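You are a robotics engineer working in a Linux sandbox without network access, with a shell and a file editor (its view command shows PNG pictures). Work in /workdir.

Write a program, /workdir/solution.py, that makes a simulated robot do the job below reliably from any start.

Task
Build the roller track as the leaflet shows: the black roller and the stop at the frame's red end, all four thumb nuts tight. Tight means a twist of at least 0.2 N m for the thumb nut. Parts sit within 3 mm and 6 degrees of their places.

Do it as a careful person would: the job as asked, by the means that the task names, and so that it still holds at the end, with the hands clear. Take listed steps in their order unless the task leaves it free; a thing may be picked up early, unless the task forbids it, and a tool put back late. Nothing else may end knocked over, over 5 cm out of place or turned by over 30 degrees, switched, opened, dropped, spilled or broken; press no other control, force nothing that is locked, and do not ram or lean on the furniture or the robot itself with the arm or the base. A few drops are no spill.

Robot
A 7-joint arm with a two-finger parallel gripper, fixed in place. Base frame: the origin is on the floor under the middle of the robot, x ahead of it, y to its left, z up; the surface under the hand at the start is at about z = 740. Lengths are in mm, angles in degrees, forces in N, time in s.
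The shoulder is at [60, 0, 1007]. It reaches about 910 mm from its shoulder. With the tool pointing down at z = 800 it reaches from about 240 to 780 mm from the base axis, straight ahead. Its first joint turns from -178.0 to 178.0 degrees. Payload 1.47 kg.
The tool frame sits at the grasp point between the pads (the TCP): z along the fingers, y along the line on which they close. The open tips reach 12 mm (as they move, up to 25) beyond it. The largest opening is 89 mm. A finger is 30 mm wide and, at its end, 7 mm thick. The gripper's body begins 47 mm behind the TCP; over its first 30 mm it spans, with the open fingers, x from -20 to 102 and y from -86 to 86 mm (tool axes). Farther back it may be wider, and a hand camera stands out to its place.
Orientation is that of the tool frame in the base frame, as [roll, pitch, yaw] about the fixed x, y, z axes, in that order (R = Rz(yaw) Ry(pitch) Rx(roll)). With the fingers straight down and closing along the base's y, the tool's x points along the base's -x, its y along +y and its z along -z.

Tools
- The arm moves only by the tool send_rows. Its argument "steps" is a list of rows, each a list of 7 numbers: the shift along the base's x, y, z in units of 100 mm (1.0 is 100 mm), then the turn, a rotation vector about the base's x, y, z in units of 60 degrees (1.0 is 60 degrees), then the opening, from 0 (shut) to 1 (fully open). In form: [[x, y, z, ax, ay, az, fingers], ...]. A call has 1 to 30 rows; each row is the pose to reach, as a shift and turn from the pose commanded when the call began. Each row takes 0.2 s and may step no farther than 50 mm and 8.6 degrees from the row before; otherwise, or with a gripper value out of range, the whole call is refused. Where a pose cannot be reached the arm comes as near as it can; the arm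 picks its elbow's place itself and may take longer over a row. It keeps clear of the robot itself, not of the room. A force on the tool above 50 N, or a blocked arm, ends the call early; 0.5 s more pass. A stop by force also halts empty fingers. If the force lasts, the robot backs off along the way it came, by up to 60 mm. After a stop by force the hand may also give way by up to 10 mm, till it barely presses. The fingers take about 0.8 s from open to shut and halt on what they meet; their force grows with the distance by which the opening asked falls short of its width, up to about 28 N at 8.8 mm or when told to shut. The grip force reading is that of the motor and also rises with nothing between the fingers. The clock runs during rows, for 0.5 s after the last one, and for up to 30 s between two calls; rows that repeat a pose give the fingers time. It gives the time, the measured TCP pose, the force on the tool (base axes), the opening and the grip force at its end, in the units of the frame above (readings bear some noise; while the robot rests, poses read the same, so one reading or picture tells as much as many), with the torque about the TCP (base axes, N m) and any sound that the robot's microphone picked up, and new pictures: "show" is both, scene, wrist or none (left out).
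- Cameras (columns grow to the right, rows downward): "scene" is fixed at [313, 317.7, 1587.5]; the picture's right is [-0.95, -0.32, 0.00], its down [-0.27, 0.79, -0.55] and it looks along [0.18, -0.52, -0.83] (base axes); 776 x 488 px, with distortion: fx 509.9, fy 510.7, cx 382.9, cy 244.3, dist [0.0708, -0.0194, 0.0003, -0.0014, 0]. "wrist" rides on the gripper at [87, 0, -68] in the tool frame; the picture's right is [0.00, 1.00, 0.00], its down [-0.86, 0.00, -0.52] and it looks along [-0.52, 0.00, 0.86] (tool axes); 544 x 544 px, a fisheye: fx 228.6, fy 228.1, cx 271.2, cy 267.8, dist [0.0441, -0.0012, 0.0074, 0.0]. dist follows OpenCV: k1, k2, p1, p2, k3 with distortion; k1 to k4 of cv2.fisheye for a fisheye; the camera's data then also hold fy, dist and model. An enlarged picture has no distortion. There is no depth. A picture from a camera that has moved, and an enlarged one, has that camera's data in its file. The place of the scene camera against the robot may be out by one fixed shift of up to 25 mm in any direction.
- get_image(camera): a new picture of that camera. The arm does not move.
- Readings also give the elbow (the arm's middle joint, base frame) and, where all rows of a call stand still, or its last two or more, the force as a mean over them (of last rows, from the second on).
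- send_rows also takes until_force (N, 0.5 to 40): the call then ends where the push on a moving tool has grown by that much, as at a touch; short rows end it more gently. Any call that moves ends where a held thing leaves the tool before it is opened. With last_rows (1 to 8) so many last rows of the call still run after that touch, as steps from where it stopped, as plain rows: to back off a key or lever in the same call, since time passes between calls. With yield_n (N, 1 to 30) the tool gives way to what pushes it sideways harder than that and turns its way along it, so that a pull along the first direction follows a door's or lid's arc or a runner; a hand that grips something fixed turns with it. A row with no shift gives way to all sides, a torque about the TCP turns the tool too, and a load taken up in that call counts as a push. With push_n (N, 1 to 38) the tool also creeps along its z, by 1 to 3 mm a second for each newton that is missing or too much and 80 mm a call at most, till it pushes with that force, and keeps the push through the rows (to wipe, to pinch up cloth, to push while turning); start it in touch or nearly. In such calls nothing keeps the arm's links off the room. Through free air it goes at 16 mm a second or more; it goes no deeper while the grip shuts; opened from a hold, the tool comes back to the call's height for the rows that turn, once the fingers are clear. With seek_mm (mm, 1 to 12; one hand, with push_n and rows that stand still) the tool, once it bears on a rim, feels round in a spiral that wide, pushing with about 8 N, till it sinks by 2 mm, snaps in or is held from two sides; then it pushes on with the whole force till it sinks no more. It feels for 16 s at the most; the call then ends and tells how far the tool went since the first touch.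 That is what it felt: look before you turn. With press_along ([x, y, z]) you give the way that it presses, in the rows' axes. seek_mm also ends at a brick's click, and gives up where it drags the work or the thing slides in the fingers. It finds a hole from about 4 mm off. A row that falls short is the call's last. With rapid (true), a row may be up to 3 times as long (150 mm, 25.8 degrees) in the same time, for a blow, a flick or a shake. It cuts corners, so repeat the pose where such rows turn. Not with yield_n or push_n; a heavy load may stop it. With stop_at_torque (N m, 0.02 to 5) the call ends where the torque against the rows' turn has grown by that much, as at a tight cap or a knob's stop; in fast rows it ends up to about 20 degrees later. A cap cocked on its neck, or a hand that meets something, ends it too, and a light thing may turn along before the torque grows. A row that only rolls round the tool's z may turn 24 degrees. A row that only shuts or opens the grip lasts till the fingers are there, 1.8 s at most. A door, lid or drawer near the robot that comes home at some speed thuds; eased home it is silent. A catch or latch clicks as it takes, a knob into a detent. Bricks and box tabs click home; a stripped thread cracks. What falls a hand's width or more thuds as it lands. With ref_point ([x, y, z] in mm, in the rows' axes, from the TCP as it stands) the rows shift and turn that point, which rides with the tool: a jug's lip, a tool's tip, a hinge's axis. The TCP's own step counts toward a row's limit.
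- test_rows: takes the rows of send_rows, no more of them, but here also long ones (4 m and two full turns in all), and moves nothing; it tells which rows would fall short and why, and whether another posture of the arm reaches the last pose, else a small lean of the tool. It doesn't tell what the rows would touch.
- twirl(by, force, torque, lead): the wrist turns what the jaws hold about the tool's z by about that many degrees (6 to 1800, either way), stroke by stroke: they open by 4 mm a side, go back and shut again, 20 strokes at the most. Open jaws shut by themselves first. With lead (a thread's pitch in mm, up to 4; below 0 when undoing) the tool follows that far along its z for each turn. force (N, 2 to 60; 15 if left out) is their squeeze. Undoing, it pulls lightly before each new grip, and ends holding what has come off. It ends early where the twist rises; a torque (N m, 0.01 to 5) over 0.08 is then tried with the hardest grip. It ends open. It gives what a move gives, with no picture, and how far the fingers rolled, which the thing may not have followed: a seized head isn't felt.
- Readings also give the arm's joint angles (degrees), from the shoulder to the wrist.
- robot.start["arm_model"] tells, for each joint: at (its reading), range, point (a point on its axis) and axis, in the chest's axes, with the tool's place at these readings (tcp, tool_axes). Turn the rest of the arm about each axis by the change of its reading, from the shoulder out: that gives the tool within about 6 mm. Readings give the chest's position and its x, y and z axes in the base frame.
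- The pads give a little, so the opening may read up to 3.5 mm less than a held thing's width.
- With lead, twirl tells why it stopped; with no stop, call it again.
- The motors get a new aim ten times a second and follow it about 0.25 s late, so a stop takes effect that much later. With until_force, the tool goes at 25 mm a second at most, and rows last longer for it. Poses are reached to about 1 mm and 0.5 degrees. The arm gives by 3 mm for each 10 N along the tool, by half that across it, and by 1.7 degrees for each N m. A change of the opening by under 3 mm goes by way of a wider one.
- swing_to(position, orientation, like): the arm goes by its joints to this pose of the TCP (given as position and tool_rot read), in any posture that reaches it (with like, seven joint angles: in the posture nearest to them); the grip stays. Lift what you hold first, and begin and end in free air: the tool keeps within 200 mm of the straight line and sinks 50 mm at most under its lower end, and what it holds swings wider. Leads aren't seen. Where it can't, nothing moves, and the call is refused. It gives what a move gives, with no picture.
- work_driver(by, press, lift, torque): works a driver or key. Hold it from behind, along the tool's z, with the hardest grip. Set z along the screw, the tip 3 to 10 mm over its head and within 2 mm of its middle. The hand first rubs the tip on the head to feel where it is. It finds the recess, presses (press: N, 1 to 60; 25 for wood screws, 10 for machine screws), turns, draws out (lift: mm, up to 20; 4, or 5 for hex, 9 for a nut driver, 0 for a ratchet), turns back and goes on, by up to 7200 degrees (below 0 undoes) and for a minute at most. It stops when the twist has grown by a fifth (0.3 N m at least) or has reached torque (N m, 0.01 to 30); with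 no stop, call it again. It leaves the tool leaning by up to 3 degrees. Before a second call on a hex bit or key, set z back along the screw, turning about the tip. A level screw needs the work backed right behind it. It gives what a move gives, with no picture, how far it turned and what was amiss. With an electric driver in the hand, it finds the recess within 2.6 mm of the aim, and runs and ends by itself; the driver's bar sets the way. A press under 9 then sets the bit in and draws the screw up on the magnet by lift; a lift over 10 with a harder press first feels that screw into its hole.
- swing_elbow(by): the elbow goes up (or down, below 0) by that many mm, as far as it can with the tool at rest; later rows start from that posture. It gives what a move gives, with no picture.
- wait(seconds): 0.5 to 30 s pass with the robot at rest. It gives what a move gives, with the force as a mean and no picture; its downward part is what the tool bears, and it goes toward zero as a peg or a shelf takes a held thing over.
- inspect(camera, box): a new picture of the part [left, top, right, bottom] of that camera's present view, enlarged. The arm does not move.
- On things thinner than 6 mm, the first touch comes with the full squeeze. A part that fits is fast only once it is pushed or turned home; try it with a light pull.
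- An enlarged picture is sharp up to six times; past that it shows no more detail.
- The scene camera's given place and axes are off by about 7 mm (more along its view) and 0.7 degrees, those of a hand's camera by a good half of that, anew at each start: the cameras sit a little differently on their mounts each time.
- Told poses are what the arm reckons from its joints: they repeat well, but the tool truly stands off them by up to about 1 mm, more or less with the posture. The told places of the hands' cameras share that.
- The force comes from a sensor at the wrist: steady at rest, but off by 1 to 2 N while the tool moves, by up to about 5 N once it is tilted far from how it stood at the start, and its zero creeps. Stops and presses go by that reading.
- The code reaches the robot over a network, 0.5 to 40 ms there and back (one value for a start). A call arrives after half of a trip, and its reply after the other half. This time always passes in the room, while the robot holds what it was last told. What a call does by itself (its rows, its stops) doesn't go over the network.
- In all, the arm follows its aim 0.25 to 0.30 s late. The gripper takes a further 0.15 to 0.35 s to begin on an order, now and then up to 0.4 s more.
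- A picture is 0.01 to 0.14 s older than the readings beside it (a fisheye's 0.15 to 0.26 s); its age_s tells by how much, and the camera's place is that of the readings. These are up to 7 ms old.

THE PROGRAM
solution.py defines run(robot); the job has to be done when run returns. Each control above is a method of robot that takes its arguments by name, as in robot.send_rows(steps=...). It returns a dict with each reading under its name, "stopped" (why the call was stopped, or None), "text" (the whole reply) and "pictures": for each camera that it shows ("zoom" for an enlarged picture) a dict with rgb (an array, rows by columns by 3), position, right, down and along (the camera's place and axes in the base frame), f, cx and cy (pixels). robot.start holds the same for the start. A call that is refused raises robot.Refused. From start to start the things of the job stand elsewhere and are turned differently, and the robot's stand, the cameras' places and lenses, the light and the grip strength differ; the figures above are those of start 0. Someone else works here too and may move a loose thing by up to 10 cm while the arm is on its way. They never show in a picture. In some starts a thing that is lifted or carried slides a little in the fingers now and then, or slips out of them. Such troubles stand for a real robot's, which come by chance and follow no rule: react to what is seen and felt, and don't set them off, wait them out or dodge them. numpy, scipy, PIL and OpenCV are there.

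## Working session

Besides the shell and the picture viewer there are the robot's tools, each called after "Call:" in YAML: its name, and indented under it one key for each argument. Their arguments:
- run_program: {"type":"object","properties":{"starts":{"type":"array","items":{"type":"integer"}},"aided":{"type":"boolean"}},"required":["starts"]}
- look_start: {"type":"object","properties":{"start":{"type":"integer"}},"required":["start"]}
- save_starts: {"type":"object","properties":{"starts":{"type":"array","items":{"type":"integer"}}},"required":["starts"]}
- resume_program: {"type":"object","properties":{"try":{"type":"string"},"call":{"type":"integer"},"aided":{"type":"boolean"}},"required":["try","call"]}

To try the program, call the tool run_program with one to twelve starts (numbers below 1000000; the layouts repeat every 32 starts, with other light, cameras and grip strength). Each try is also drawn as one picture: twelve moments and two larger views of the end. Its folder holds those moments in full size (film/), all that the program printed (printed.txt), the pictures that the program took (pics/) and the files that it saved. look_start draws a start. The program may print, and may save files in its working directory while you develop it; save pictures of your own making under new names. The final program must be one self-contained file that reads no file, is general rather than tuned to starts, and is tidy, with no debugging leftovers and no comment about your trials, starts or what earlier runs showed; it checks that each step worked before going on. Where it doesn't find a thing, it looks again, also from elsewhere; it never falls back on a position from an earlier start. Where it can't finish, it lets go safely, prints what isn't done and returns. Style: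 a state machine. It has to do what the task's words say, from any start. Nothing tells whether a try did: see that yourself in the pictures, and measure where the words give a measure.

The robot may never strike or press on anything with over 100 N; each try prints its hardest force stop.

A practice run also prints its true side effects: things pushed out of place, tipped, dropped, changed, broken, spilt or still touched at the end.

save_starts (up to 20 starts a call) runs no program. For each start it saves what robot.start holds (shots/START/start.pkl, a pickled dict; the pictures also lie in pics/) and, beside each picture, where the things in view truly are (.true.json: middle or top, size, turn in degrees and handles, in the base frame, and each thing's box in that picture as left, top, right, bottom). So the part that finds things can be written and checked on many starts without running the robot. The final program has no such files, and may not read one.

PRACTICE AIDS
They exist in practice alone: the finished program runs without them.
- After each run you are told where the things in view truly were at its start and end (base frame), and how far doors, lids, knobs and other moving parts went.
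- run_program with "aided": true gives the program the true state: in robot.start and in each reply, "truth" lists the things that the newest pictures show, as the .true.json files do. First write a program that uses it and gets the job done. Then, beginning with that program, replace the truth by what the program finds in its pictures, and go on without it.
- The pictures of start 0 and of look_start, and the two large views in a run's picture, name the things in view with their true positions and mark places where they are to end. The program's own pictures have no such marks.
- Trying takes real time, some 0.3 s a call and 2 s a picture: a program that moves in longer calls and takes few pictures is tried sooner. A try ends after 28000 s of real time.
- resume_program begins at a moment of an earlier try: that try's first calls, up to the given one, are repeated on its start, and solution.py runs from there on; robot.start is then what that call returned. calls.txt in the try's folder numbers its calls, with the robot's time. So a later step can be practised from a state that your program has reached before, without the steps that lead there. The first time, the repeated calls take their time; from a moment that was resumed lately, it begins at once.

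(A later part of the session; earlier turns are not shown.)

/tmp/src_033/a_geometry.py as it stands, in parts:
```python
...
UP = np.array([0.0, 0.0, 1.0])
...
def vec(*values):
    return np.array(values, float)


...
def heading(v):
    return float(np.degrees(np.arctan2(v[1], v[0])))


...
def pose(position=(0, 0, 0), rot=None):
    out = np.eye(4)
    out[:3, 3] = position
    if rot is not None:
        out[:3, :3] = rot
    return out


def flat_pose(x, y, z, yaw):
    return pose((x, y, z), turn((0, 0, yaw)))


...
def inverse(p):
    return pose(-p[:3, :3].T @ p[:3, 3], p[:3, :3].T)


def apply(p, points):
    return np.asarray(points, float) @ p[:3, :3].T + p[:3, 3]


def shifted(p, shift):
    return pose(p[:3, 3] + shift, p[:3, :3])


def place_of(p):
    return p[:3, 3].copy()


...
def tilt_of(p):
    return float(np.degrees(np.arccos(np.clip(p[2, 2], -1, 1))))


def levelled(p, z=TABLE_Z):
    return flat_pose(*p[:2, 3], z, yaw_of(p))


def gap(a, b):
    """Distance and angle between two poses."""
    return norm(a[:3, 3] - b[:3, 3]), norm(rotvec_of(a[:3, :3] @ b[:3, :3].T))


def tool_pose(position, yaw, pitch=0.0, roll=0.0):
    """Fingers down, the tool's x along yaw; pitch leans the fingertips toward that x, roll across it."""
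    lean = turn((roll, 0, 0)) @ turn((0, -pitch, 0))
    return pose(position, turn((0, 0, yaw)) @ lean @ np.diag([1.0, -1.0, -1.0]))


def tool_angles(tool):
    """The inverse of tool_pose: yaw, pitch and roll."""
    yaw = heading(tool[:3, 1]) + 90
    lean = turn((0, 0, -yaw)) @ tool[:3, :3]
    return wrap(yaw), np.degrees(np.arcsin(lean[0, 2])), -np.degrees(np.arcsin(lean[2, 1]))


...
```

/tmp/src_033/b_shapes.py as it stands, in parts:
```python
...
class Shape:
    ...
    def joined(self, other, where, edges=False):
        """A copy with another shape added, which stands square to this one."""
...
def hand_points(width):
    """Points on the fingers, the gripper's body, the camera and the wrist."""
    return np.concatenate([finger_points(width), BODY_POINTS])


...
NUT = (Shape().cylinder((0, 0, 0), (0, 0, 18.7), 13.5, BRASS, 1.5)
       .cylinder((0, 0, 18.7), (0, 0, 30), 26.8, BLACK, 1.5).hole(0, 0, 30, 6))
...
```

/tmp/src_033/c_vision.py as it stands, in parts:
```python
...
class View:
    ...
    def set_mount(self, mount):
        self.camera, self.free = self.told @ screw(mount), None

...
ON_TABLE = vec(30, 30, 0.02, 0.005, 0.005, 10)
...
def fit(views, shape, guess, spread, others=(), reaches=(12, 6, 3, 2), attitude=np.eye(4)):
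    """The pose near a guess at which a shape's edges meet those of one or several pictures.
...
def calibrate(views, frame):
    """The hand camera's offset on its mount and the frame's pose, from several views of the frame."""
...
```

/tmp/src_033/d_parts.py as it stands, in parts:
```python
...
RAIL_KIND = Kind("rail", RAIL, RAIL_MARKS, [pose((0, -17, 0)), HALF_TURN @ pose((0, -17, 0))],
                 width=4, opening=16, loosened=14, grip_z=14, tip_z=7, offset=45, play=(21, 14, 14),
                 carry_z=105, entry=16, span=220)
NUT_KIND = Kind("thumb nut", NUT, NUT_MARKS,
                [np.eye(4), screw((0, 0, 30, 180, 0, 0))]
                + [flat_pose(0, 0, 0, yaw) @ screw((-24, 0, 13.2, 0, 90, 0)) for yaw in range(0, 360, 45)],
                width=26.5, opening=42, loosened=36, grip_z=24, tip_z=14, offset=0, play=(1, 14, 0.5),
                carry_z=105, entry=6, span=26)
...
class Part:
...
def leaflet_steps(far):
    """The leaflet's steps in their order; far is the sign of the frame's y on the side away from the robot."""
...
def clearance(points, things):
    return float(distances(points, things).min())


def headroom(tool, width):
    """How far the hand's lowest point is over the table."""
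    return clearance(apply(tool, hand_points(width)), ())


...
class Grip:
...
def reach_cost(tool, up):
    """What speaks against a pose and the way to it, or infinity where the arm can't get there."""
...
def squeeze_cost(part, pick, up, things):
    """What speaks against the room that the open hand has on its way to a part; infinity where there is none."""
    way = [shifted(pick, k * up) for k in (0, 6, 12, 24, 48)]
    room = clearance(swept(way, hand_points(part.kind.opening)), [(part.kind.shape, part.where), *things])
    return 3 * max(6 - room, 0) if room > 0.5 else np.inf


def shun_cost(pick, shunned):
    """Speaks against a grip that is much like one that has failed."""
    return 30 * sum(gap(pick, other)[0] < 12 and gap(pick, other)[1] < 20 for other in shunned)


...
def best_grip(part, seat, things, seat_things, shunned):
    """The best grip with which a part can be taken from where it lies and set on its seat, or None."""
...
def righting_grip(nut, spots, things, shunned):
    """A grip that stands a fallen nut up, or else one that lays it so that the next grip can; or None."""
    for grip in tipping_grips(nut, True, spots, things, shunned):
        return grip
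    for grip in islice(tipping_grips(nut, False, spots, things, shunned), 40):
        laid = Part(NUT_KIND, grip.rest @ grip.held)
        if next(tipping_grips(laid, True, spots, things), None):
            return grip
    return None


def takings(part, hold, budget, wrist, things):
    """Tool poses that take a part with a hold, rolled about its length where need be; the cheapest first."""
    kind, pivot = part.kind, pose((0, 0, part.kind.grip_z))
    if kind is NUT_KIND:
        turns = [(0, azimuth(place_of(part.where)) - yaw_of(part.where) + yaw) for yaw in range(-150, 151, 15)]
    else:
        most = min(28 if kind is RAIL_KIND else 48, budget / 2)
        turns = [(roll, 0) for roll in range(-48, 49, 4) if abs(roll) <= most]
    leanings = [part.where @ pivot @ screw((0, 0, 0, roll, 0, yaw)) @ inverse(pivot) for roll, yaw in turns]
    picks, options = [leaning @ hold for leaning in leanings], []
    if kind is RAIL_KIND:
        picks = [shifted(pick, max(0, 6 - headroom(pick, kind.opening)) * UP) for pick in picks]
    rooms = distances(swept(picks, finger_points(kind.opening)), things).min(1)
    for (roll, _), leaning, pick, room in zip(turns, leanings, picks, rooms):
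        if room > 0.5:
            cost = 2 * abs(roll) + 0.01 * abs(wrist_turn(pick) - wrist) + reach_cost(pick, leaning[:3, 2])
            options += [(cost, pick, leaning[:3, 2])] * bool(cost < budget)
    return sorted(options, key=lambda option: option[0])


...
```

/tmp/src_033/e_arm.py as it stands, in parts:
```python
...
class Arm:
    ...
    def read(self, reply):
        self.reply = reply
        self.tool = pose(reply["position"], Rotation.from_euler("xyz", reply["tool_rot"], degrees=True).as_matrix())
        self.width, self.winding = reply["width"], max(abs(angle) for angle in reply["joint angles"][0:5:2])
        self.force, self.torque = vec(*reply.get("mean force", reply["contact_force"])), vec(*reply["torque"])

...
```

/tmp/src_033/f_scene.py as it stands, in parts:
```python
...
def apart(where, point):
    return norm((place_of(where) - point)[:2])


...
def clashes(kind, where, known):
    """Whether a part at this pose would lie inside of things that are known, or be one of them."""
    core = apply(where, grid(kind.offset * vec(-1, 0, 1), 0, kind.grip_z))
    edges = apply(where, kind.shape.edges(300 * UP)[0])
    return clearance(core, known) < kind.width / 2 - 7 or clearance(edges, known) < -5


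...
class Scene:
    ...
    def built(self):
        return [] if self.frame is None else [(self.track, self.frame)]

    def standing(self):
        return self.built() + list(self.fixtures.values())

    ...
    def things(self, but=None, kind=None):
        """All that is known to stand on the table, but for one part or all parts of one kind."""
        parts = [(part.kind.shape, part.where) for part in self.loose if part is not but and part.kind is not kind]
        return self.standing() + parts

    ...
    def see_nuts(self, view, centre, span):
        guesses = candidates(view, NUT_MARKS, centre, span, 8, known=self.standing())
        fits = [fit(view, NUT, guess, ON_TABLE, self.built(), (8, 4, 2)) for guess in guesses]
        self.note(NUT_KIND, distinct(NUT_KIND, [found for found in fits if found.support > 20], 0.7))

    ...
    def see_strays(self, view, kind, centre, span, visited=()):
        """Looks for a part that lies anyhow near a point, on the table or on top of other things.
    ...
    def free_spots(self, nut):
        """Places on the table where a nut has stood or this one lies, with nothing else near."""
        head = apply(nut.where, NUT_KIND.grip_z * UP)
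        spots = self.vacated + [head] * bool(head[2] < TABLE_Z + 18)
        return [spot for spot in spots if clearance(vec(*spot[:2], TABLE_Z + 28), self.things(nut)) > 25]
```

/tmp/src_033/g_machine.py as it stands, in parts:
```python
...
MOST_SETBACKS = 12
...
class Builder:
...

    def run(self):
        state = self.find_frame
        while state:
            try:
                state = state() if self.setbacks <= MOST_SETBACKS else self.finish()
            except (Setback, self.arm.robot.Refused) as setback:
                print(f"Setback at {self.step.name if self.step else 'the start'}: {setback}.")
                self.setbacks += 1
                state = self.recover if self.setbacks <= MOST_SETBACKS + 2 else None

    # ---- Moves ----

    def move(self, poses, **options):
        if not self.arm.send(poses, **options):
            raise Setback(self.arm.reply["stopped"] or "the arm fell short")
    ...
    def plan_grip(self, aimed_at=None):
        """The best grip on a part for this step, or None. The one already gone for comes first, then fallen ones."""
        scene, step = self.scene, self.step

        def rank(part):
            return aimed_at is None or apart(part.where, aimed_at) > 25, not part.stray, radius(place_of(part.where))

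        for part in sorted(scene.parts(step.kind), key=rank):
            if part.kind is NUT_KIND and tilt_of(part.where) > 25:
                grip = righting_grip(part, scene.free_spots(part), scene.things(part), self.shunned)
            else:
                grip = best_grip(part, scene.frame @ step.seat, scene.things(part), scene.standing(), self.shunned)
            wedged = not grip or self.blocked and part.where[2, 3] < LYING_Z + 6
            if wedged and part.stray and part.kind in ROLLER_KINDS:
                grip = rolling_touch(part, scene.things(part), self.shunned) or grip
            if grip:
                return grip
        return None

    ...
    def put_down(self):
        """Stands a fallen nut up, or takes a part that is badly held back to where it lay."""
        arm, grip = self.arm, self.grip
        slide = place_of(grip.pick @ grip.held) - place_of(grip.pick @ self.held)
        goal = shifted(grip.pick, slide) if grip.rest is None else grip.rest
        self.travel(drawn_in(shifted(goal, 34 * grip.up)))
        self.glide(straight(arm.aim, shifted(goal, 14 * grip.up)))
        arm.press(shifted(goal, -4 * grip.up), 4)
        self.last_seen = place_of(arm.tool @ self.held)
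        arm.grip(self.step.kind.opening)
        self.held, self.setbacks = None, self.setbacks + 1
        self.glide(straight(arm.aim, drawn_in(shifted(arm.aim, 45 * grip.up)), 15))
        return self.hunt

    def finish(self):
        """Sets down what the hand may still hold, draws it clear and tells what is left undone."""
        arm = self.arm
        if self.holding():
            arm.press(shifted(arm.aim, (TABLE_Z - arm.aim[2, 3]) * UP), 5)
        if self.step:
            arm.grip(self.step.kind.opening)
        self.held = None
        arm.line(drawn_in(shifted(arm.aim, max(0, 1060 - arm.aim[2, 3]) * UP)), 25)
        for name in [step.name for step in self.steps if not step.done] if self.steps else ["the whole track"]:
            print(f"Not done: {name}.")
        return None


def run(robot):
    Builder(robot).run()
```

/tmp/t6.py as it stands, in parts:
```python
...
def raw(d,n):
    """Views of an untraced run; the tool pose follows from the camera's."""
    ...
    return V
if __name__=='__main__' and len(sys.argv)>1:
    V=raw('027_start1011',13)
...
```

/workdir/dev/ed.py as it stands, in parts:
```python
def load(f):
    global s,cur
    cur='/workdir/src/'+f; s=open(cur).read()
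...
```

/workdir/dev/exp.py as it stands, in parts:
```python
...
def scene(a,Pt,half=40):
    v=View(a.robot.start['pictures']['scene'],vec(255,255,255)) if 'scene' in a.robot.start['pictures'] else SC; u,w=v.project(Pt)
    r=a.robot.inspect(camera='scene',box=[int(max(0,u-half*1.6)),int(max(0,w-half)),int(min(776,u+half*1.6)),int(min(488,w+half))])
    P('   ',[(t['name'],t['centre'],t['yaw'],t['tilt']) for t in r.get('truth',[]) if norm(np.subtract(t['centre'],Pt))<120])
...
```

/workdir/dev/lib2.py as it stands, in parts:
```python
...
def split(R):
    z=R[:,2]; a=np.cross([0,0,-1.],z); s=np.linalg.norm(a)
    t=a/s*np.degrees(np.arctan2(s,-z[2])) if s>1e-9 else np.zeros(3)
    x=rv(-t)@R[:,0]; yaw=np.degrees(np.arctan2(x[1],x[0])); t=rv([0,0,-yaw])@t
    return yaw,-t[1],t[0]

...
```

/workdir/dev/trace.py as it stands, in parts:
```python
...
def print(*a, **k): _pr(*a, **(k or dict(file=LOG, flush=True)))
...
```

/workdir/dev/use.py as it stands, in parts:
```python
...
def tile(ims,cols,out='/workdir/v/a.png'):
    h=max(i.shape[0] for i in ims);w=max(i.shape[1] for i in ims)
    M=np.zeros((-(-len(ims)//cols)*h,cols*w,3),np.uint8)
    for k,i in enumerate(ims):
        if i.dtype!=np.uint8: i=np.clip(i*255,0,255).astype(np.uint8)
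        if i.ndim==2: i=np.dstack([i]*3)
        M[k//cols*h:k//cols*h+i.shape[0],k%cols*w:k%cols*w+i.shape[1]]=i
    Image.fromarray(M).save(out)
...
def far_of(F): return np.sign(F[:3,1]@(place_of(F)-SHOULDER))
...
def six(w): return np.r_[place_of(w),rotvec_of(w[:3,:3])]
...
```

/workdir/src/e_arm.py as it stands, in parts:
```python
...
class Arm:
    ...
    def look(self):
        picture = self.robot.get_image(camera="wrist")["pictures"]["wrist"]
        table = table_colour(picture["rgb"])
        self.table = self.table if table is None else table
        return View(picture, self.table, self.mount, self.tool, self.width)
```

View /workdir/runs/033_start1030/film.png

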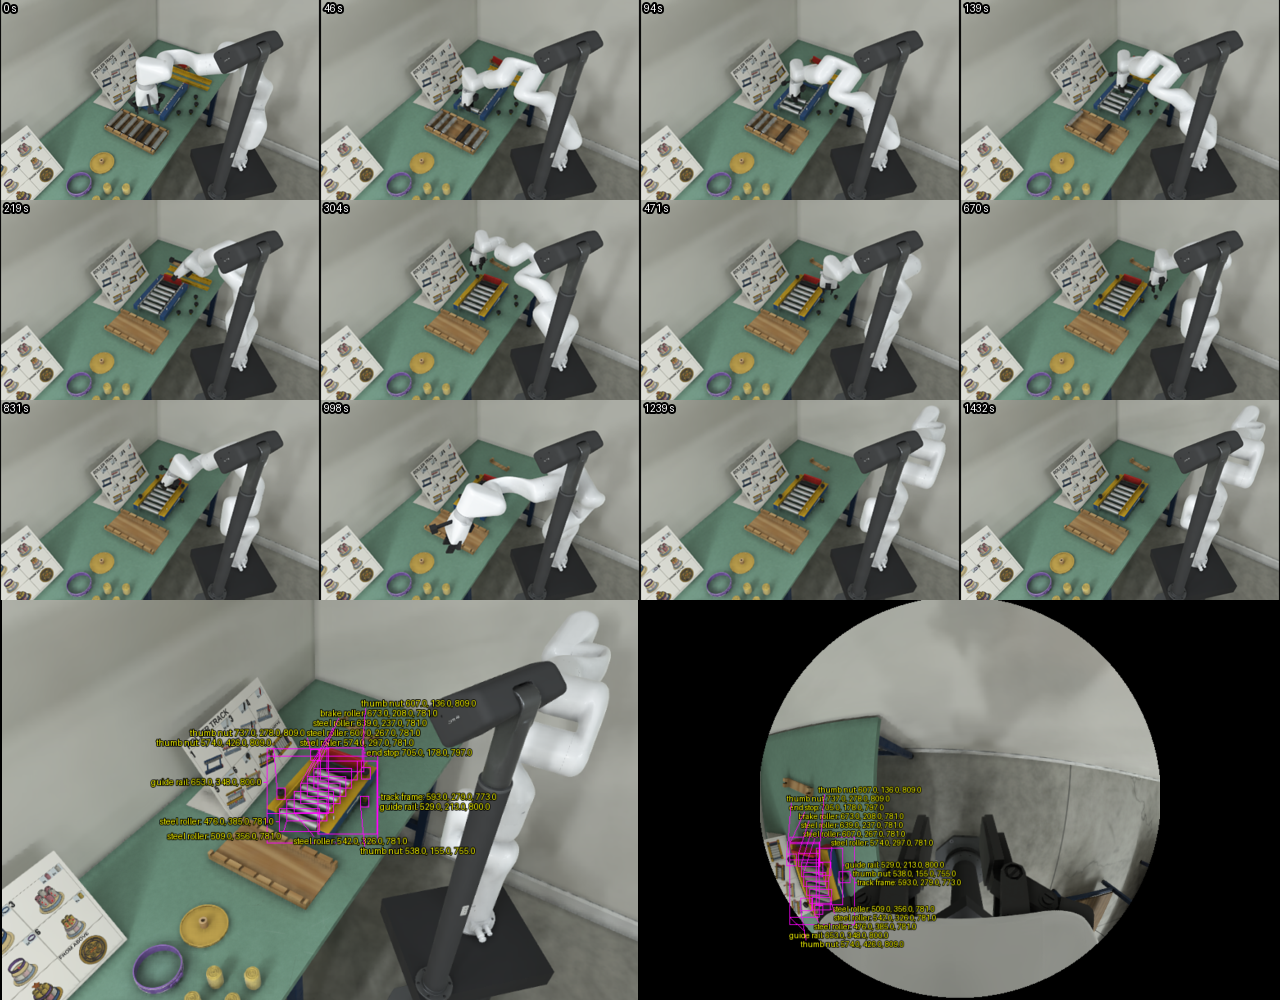

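View /workdir/runs/033_start1049/film.png

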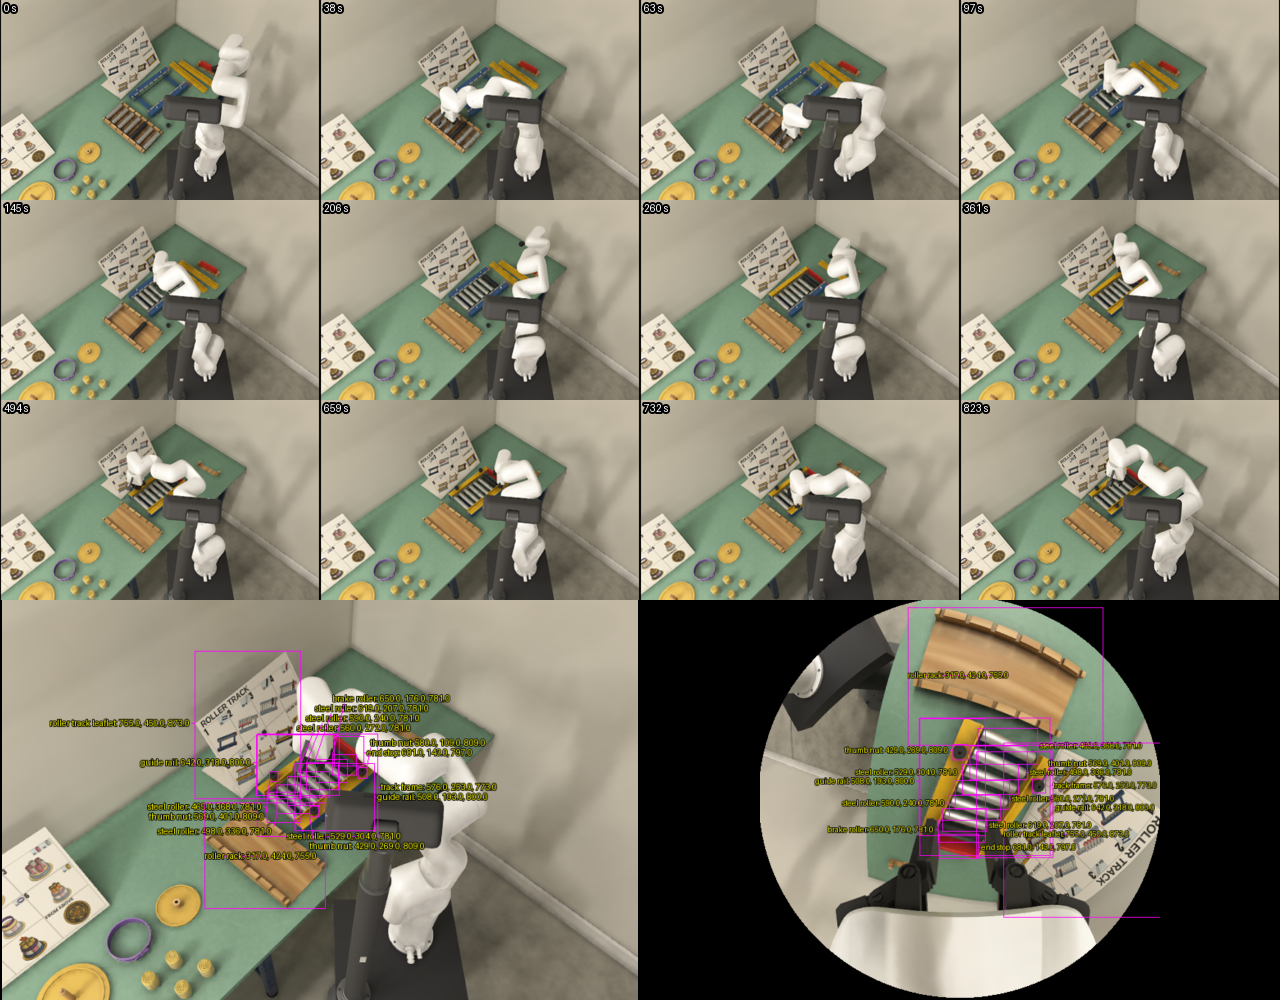

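```bash
cd /workdir; cat > /tmp/t15.py <<'EOF'
exec(open('/tmp/t6.py').read().split("if __name__")[0])
r='033_start1030'
times=[float(l.split()[1]) for l in open(f'/workdir/runs/{r}/calls.txt') if 'get_image' in l]
V=raw(r,999)
F=flat_pose(593,279,740,-42)@pose((-3,0,0))
m,fo=calibrate(V[1:6],F); print(m,six(fo.where),fo.share)
for v in V: v.set_mount(m)
S=Scene(); S.frame=fo.where
steps=leaflet_steps(far_of(S.frame))
for s in steps[:-1]: S.track=S.track.joined(s.kind.shape,shifted(s.seat,-6*UP) if s.kind is NUT_KIND else s.seat,s.kind is RAIL_KIND)
print('local',apply(inverse(S.frame),[vec(538,155,740)]))
ims=[]
for v,t in zip(V,times):
    if 450<t<550 or 795<t<890:
        S.loose=[]; S.see_nuts(v,vec(538,155,740),130)
        f=fit(v,NUT,flat_pose(538,155,740,0),ON_TABLE,S.built(),(8,4,2))
        print(t,[place_of(p.where).round(1) for p in S.loose],'direct',place_of(f.where).round(1),'%.2f %.0f'%(f.share,f.support))
        im=cv2.resize(v.picture['rgb'],None,fx=.7,fy=.7,interpolation=cv2.INTER_AREA); cv2.putText(im,'t%.0f'%t,(2,14),0,.5,(255,255,0)); ims.append(im)
tile(ims,5)
for y in (125,127,129,131,134):
  w=levelled(S.frame@pose((42,-y,0))); p=Part(NUT_KIND,w); S.loose=[p]; t0=time.time()
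  g=best_grip(p,S.frame@steps[-1].seat,S.things(p),S.standing(),[])
  print(y,g and (np.round(tool_angles(g.pick)),place_of(g.pick)),time.time()-t0)
pickle.dump((S.frame,m),open('/tmp/f1030.pkl','wb'))
EOF
python3 /tmp/t15.py
```

```text
[ 3.14  2.67  2.97 -0.03  0.17  0.17] [590.78 281.11 740.     0.     0.   -42.37] 0.9119258322798146
local [[  45.98 -128.74    0.  ]]
455.8 [array([541.7,  61.3, 740. ]), array([431.1, 211.1, 740. ])] direct [536.9 154.8 740. ] 0.40 9
470.8 [array([541.8,  61.1, 740. ])] direct [537.3 154.2 740. ] 0.59 28
487.7 [array([431.2, 211.1, 740. ])] direct [538. 155. 740.] 0.00 0
503.0 [array([541.7,  61.6, 740. ]), array([431.3, 211.1, 740. ])] direct [536.8 155.  740. ] 0.41 10
519.9 [array([541.7,  61.1, 740. ])] direct [537.3 153.9 740. ] 0.57 26
537.7 [array([541.9,  60.6, 740. ]), array([431.4, 210.7, 740. ])] direct [537.1 154.5 740. ] 0.33 0
546.6 [array([542.5,  61.3, 740. ])] direct [538. 155. 740.] 0.00 0
800.9 [] direct [538.  155.5 740. ] 0.48 16
815.6 [] direct [536.7 154.7 740. ] 0.36 4
830.7 [] direct [538. 155. 740.] 0.00 0
844.4 [] direct [537.4 154.6 740. ] 0.51 22
859.7 [] direct [532.9 156.8 740. ] 0.54 26
872.8 [] direct [537.6 153.8 740. ] 0.58 29
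888.2 [] direct [538. 155. 740.] 0.00 0
125 None 0.9361133575439453
127 None 0.9318978786468506
129 (array([48.,  0., -0.]), array([534.88, 157.49, 778.9 ])) 0.4602174758911133
131 (array([48.,  0., -0.]), array([533.53, 156.02, 778.9 ])) 0.18800711631774902
134 (array([48.,  0., -0.]), array([531.51, 153.8 , 778.9 ])) 0.10900735855102539
```

View /workdir/v/a.png

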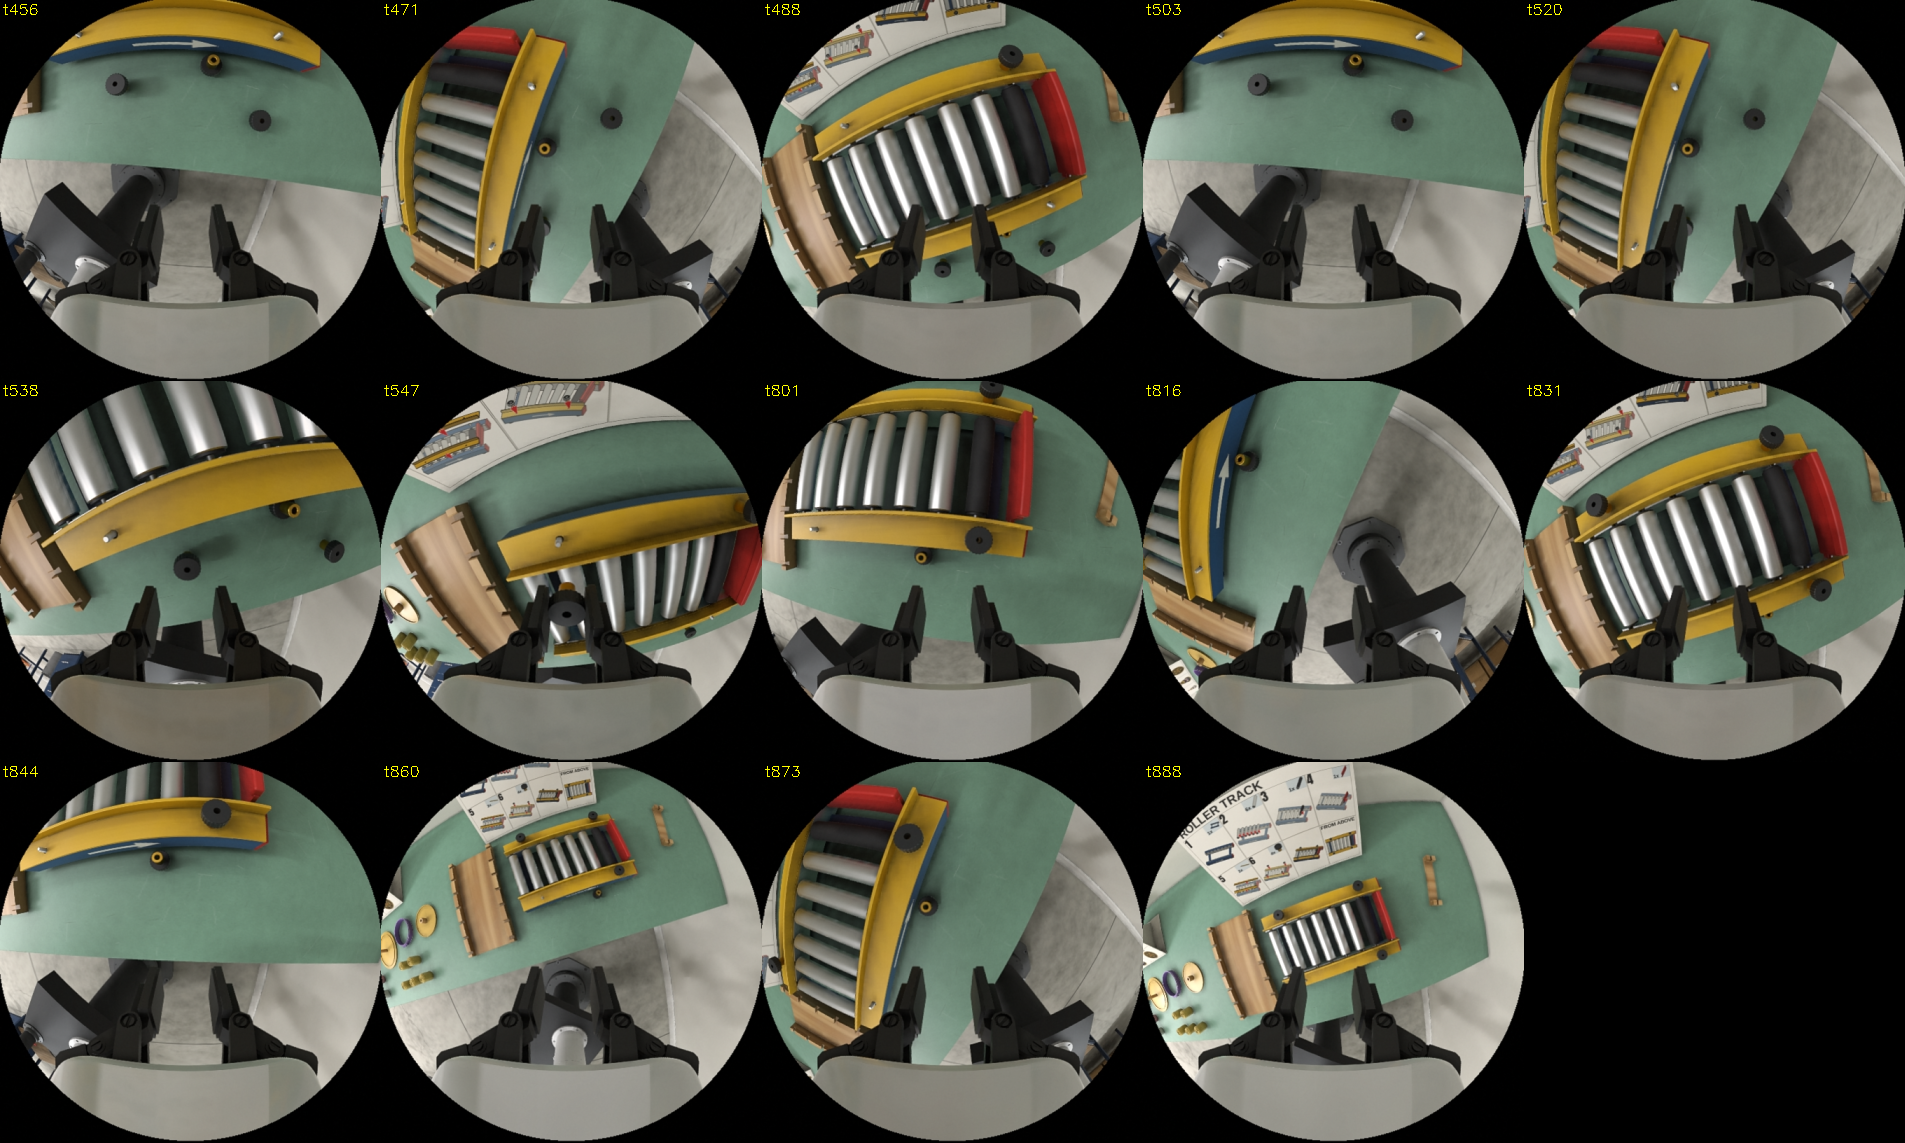

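```bash
cd /workdir; cat > /tmp/e11.py <<'EOF'
def sub(path, old, new):
    s = open(path).read(); assert s.count(old) == 1, (path, old, s.count(old)); open(path, 'w').write(s.replace(old, new))
B, F, D, G = '/workdir/src/b_shapes.py', '/workdir/src/f_scene.py', '/workdir/src/d_parts.py', '/workdir/src/g_machine.py'
sub(D, '''def takings(part, hold''', '''def shifting_grip(nut, spots, things, shunned):
    """A grip that takes a nut just as it lies out of a tight place to a free spot, or None."""
    head, axis, options = apply(nut.where, NUT_KIND.grip_z * UP), nut.where[:3, 2], []
    ways = [(head, yaw) for yaw in range(0, 360, 6)]
    if abs(axis[2]) < 0.9:
        ways = [(head - 9 * axis * (turned % 180 > 0), heading(axis) + turned) for turned in range(0, 360, 90)]
    for (middle, yaw), pitch, x in product(ways, (0, 15, 30), (0, -4, 4, -8, 8)):
        pick = tool_pose(middle, yaw, pitch) @ pose((-x, 0, -16))
        pick = shifted(pick, max(0, 1.6 - headroom(pick, NUT_KIND.width)) * UP)
        cost = 0.3 * pitch + abs(x) + reach_cost(pick, UP) + shun_cost(pick, shunned)
        cost += squeeze_cost(nut, pick, UP, things) if cost < np.inf else 0
        cost += 4 * max(6 - min(thing_room(pick, things), 6), 0)
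        for spot in spots if cost < np.inf else ():
            rest = shifted(pick, (spot - head) * (1, 1, 0))
            if apart(rest, place_of(pick)) > 30:
                options.append((cost + reach_cost(rest, UP) + 0.02 * gap(rest, pick)[0], pick, rest))
    for cost, pick, rest in sorted(options, key=lambda option: option[0]):
        held = inverse(pick) @ nut.where
        if cost < np.inf and squeeze_cost(Part(NUT_KIND, rest @ held), rest, UP, things) < np.inf:
            return Grip(nut, pick, UP, held, rest=rest)
    return None


def takings(part, hold''')
sub(D, '''        cost += 4 * max(6 - min(thing_room(pick, things), 6), 0)
''', '''        cost += squeeze_cost(nut, shifted(pick, 5 * UP), UP, things) if cost < np.inf else 0
''')
sub(D, '''apart(rest, place_of(pick)) > 30''', '''gap(rest, pick)[0] > 30''')
sub(G, '''            wedged = not grip''', '''            if not grip and part.kind is NUT_KIND:
                grip = shifting_grip(part, scene.free_spots(part), scene.things(part), self.shunned)
            wedged = not grip''')
sub(G, '''                state = state() if self.setbacks <= MOST_SETBACKS else self.finish()
            except (Setback, self.arm.robot.Refused) as setback:
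                print(f"Setback at {self.step.name if self.step else 'the start'}: {setback}.")
                self.setbacks += 1
                state = self.recover if self.setbacks <= MOST_SETBACKS + 2 else None
''', '''                state = state()
            except (Setback, self.arm.robot.Refused) as setback:
                print(f"Setback at {self.step.name if self.step else 'the start'}: {setback}.")
                self.setbacks += 1
                state = None if state == self.finish else self.recover
            if state and self.setbacks > MOST_SETBACKS:
                state = self.finish
        for name in [step.name for step in self.steps if not step.done] if self.steps else ["the whole track"]:
            print(f"Not done: {name}.")
''')
sub(G, '''        """Sets down what the hand may still hold, draws it clear and tells what is left undone."""''', '''        """Sets down what the hand may still hold, and draws the hand clear."""''')
sub(G, '''        for name in [step.name for step in self.steps if not step.done] if self.steps else ["the whole track"]:
            print(f"Not done: {name}.")
        return None
''', '''        return None
''')
sub(G, '''    def run(self):
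        state''', '''    def run(self):
        """Goes from state to state, gives up after too many setbacks in one step, and tells what is left undone."""
        state''')
sub(G, '''"""Stands a fallen nut up, or takes a part that is badly held back to where it lay."""''', '''"""Stands a fallen nut up or moves it clear, or takes a part that is badly held back to where it lay."""''')
EOF
python3 /tmp/e11.py; cat > /tmp/t16.py <<'EOF'
exec(open('/tmp/t6.py').read().split("if __name__")[0])
r='033_start1030'
times=[float(l.split()[1]) for l in open(f'/workdir/runs/{r}/calls.txt') if 'get_image' in l]
V=raw(r,999); fr,m=pickle.load(open('/tmp/f1030.pkl','rb'))
for v in V: v.set_mount(m)
S=Scene(); S.frame=fr
steps=leaflet_steps(far_of(S.frame))
for s in steps[:-1]: S.track=S.track.joined(s.kind.shape,shifted(s.seat,-6*UP) if s.kind is NUT_KIND else s.seat,s.kind is RAIL_KIND)
S.vacated=[vec(*p,740) for p in ((431,211),(421,134),(542,61),(476,80))]
def desc(g): return g and (np.round(tool_angles(g.pick)),place_of(g.pick),'rest',np.round(tool_angles(g.rest)),place_of(g.rest),'room %.1f'%clearance(apply(shifted(g.pick,5*UP),hand_points(42)),S.things(g.part)))
for v,t in zip(V,times):
    if t in (455.8,800.9,815.6,844.4,872.8):
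        S.loose=[]; g=S.see_strays(v,NUT_KIND,vec(538,155,740),130)
        print(t,g,[(apply(p.where,[15*UP]).round(1),round(tilt_of(p.where))) for p in S.loose])
        if S.loose and t>800:
            p=S.loose[0]; t0=time.time(); g=righting_grip(p,S.free_spots(p),S.things(p),[]); t1=time.time()
            print('  right',desc(g),t1-t0); g=shifting_grip(p,S.free_spots(p),S.things(p),[]); print('  shift',desc(g),time.time()-t1)
for y in (125,128):
  for k,att in enumerate(NUT_KIND.attitudes[:6]):
    w=levelled(S.frame@pose((42,-y,0)))@att; p=Part(NUT_KIND,w); S.loose=[p]; t0=time.time()
    if clashes(NUT_KIND,w,S.things(p)): continue
    print(y,k,desc(shifting_grip(p,S.free_spots(p),S.things(p),[])),'%.1f'%(time.time()-t0))
EOF
python3 /tmp/t16.py
```

```text
455.8 [541.66  61.33 740.  ] [(array([[541.7,  61.3, 755. ]]), 0)]
800.9 None []
815.6 [536.17 154.26 771.07] [(array([[536.7, 154.6, 756.1]]), 177)]
  right (array([60., 70., -0.]), array([528.12, 139.42, 765.29]), 'rest', array([ 90., -17.,  -0.]), array([476.  ,  97.39, 771.9 ]), 'room 3.1') 0.42371606826782227
  shift (array([54.,  0., -0.]), array([532.35, 148.41, 766.5 ]), 'rest', array([54.,  0., -0.]), array([471.3 ,  73.53, 766.5 ]), 'room 5.5') 2.3357012271881104
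844.4 [537.23 155.11 770.7 ] [(array([[537.2, 155.3, 755.7]]), 179)]
  right (array([60., 70., -0.]), array([528.18, 139.89, 764.91]), 'rest', array([ 90., -19.,  -0.]), array([476.  ,  98.01, 771.3 ]), 'room 2.7') 0.41686439514160156
  shift (array([54.,  0., -0.]), array([532.41, 148.87, 766.5 ]), 'rest', array([54.,  0., -0.]), array([471.3 ,  73.53, 766.5 ]), 'room 5.6') 2.2220957279205322
872.8 None []
125 0 (array([48.,  0., -0.]), array([532.22, 154.5 , 780.  ]), 'rest', array([48.,  0., -0.]), array([536.65,  55.05, 780.  ]), 'room 6.4') 2.1
125 2 (array([48.,  0., -0.]), array([525.54, 160.6 , 769.2 ]), 'rest', array([48.,  0., -0.]), array([463.96,  80.15, 769.2 ]), 'room 6.6') 0.2
125 3 None 0.1
125 4 (array([48.,  0., -0.]), array([532.19, 154.54, 769.2 ]), 'rest', array([48.,  0., -0.]), array([470.61,  74.09, 769.2 ]), 'room 4.8') 0.2
125 5 None 0.1
128 0 (array([48.,  0., -0.]), array([532.88, 155.26, 780.  ]), 'rest', array([48.,  0., -0.]), array([539.32,  58.03, 780.  ]), 'room 5.4') 2.2
128 2 (array([48.,  0., -0.]), array([526.21, 161.34, 769.2 ]), 'rest', array([48.,  0., -0.]), array([466.65,  83.11, 769.2 ]), 'room 5.6') 0.2
128 3 None 0.1
128 4 (array([48.,  0., -0.]), array([532.86, 155.28, 769.2 ]), 'rest', array([48.,  0., -0.]), array([473.3 ,  77.04, 769.2 ]), 'room 5.0') 0.2
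128 5 None 0.1
```

```bash
cd /workdir; cmp solution.py /tmp/solution_033.py && echo "solution.py is the 033 build"; diff <(cat /tmp/src_033/*.py) <(cat src/*.py); grep -n -A22 "def see_again" src/f_scene.py; grep -n -A7 "def free_spots" src/f_scene.py; grep -n -A24 "def plan_grip" src/g_machine.py
```

```text
solution.py is the 033 build
969a970,992
> def shifting_grip(nut, spots, things, shunned):
>     """A grip that takes a nut just as it lies out of a tight place to a free spot, or None."""
>     head, axis, options = apply(nut.where, NUT_KIND.grip_z * UP), nut.where[:3, 2], []
>     ways = [(head, yaw) for yaw in range(0, 360, 6)]
>     if abs(axis[2]) < 0.9:
>         ways = [(head - 9 * axis * (turned % 180 > 0), heading(axis) + turned) for turned in range(0, 360, 90)]
>     for (middle, yaw), pitch, x in product(ways, (0, 15, 30), (0, -4, 4, -8, 8)):
>         pick = tool_pose(middle, yaw, pitch) @ pose((-x, 0, -16))
>         pick = shifted(pick, max(0, 1.6 - headroom(pick, NUT_KIND.width)) * UP)
>         cost = 0.3 * pitch + abs(x) + reach_cost(pick, UP) + shun_cost(pick, shunned)
>         cost += squeeze_cost(nut, pick, UP, things) if cost < np.inf else 0
>         cost += squeeze_cost(nut, shifted(pick, 5 * UP), UP, things) if cost < np.inf else 0
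>         for spot in spots if cost < np.inf else ():
>             rest = shifted(pick, (spot - head) * (1, 1, 0))
>             if gap(rest, pick)[0] > 30:
>                 options.append((cost + reach_cost(rest, UP) + 0.02 * gap(rest, pick)[0], pick, rest))
>     for cost, pick, rest in sorted(options, key=lambda option: option[0]):
>         held = inverse(pick) @ nut.where
>         if cost < np.inf and squeeze_cost(Part(NUT_KIND, rest @ held), rest, UP, things) < np.inf:
>             return Grip(nut, pick, UP, held, rest=rest)
>     return None
> 
> 
1427a1451
>         """Goes from state to state, gives up after too many setbacks in one step, and tells what is left undone."""
1431c1455
<                 state = state() if self.setbacks <= MOST_SETBACKS else self.finish()
---
>                 state = state()
1435c1459,1463
<                 state = self.recover if self.setbacks <= MOST_SETBACKS + 2 else None
---
>                 state = None if state == self.finish else self.recover
>             if state and self.setbacks > MOST_SETBACKS:
>                 state = self.finish
>         for name in [step.name for step in self.steps if not step.done] if self.steps else ["the whole track"]:
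>             print(f"Not done: {name}.")
1578a1607,1608
>             if not grip and part.kind is NUT_KIND:
>                 grip = shifting_grip(part, scene.free_spots(part), scene.things(part), self.shunned)
1816c1846
<         """Stands a fallen nut up, or takes a part that is badly held back to where it lay."""
---
>         """Stands a fallen nut up or moves it clear, or takes a part that is badly held back to where it lay."""
1830c1860
<         """Sets down what the hand may still hold, draws it clear and tells what is left undone."""
---
>         """Sets down what the hand may still hold, and draws the hand clear."""
1838,1839d1867
<         for name in [step.name for step in self.steps if not step.done] if self.steps else ["the whole track"]:
<             print(f"Not done: {name}.")
207:    def see_again(self, view, part):
208-        """Places a fallen roller by two pictures, as one tells its height and slant poorly; False where it is gone."""
209-        def attempt(shape, start, spread, weight=1.0):
210-            found = fit([part.stray, view], shape, start, spread, known, (12, 8, 5, 3, 2))
211-            return -np.inf if clashes(kind, found.where, known) else weight * found.support, found.where
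212-
213-        if part.kind not in ROLLER_KINDS:
214-            return False
215-        kind, known, ray = part.kind, self.things(part), unit(place_of(part.where) - place_of(part.stray.camera))
216-        lying = flat_pose(*place_of(part.where) + (LYING_Z - part.where[2, 3]) / ray[2] * ray, yaw_of(part.where))
217-        fits = [attempt(shape, lying, ON_TABLE, 1.15) for shape in kind.guises()]
218-        fits += [attempt(kind.shape, shifted(part.where, depth * ray) @ screw((0, 0, 0, 0, slant, 0)), ANYHOW)
219-                 for depth, slant in product((0, -15, 15, -30, 30), (0, 12, -12))]
220-        part.where = face_up(max(fits, key=lambda pair: pair[0])[1])
221-        shapes = kind.guises() if part.where[2, 3] < LYING_Z + 6 else [kind.shape]
222-        share = max(judged(part.where, [match(view, shape, part.where, known, 3)]).share for shape in shapes)
223-        return share > 0.55 and not clashes(kind, part.where, known)
224-
225-    def note(self, kind, fits):
226-        """Lists parts that were seen, in place of earlier sightings of the same."""
227-        for found in fits:
228-            same = [part for part in self.parts(kind) if kind.coincide(found.where, part.where)]
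229-            self.loose = [part for part in self.loose if part not in same]
252:    def free_spots(self, nut):
253-        """Places on the table where a nut has stood or this one lies, with nothing else near."""
254-        head = apply(nut.where, NUT_KIND.grip_z * UP)
255-        spots = self.vacated + [head] * bool(head[2] < TABLE_Z + 18)
256-        return [spot for spot in spots if clearance(vec(*spot[:2], TABLE_Z + 28), self.things(nut)) > 25]
188:    def plan_grip(self, aimed_at=None):
189-        """The best grip on a part for this step, or None. The one already gone for comes first, then fallen ones."""
190-        scene, step = self.scene, self.step
191-
192-        def rank(part):
193-            return aimed_at is None or apart(part.where, aimed_at) > 25, not part.stray, radius(place_of(part.where))
194-
195-        for part in sorted(scene.parts(step.kind), key=rank):
196-            if part.kind is NUT_KIND and tilt_of(part.where) > 25:
197-                grip = righting_grip(part, scene.free_spots(part), scene.things(part), self.shunned)
198-            else:
199-                grip = best_grip(part, scene.frame @ step.seat, scene.things(part), scene.standing(), self.shunned)
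200-            if not grip and part.kind is NUT_KIND:
201-                grip = shifting_grip(part, scene.free_spots(part), scene.things(part), self.shunned)
202-            wedged = not grip or self.blocked and part.where[2, 3] < LYING_Z + 6
203-            if wedged and part.stray and part.kind in ROLLER_KINDS:
204-                grip = rolling_touch(part, scene.things(part), self.shunned) or grip
205-            if grip:
206-                return grip
207-        return None
208-
209-    def approach(self):
210-        """Goes over the part and looks, until the hand stands where the picture says it should."""
211-        arm, scene, kind = self.arm, self.scene, self.step.kind
212-        arm.opening = kind.opening
```

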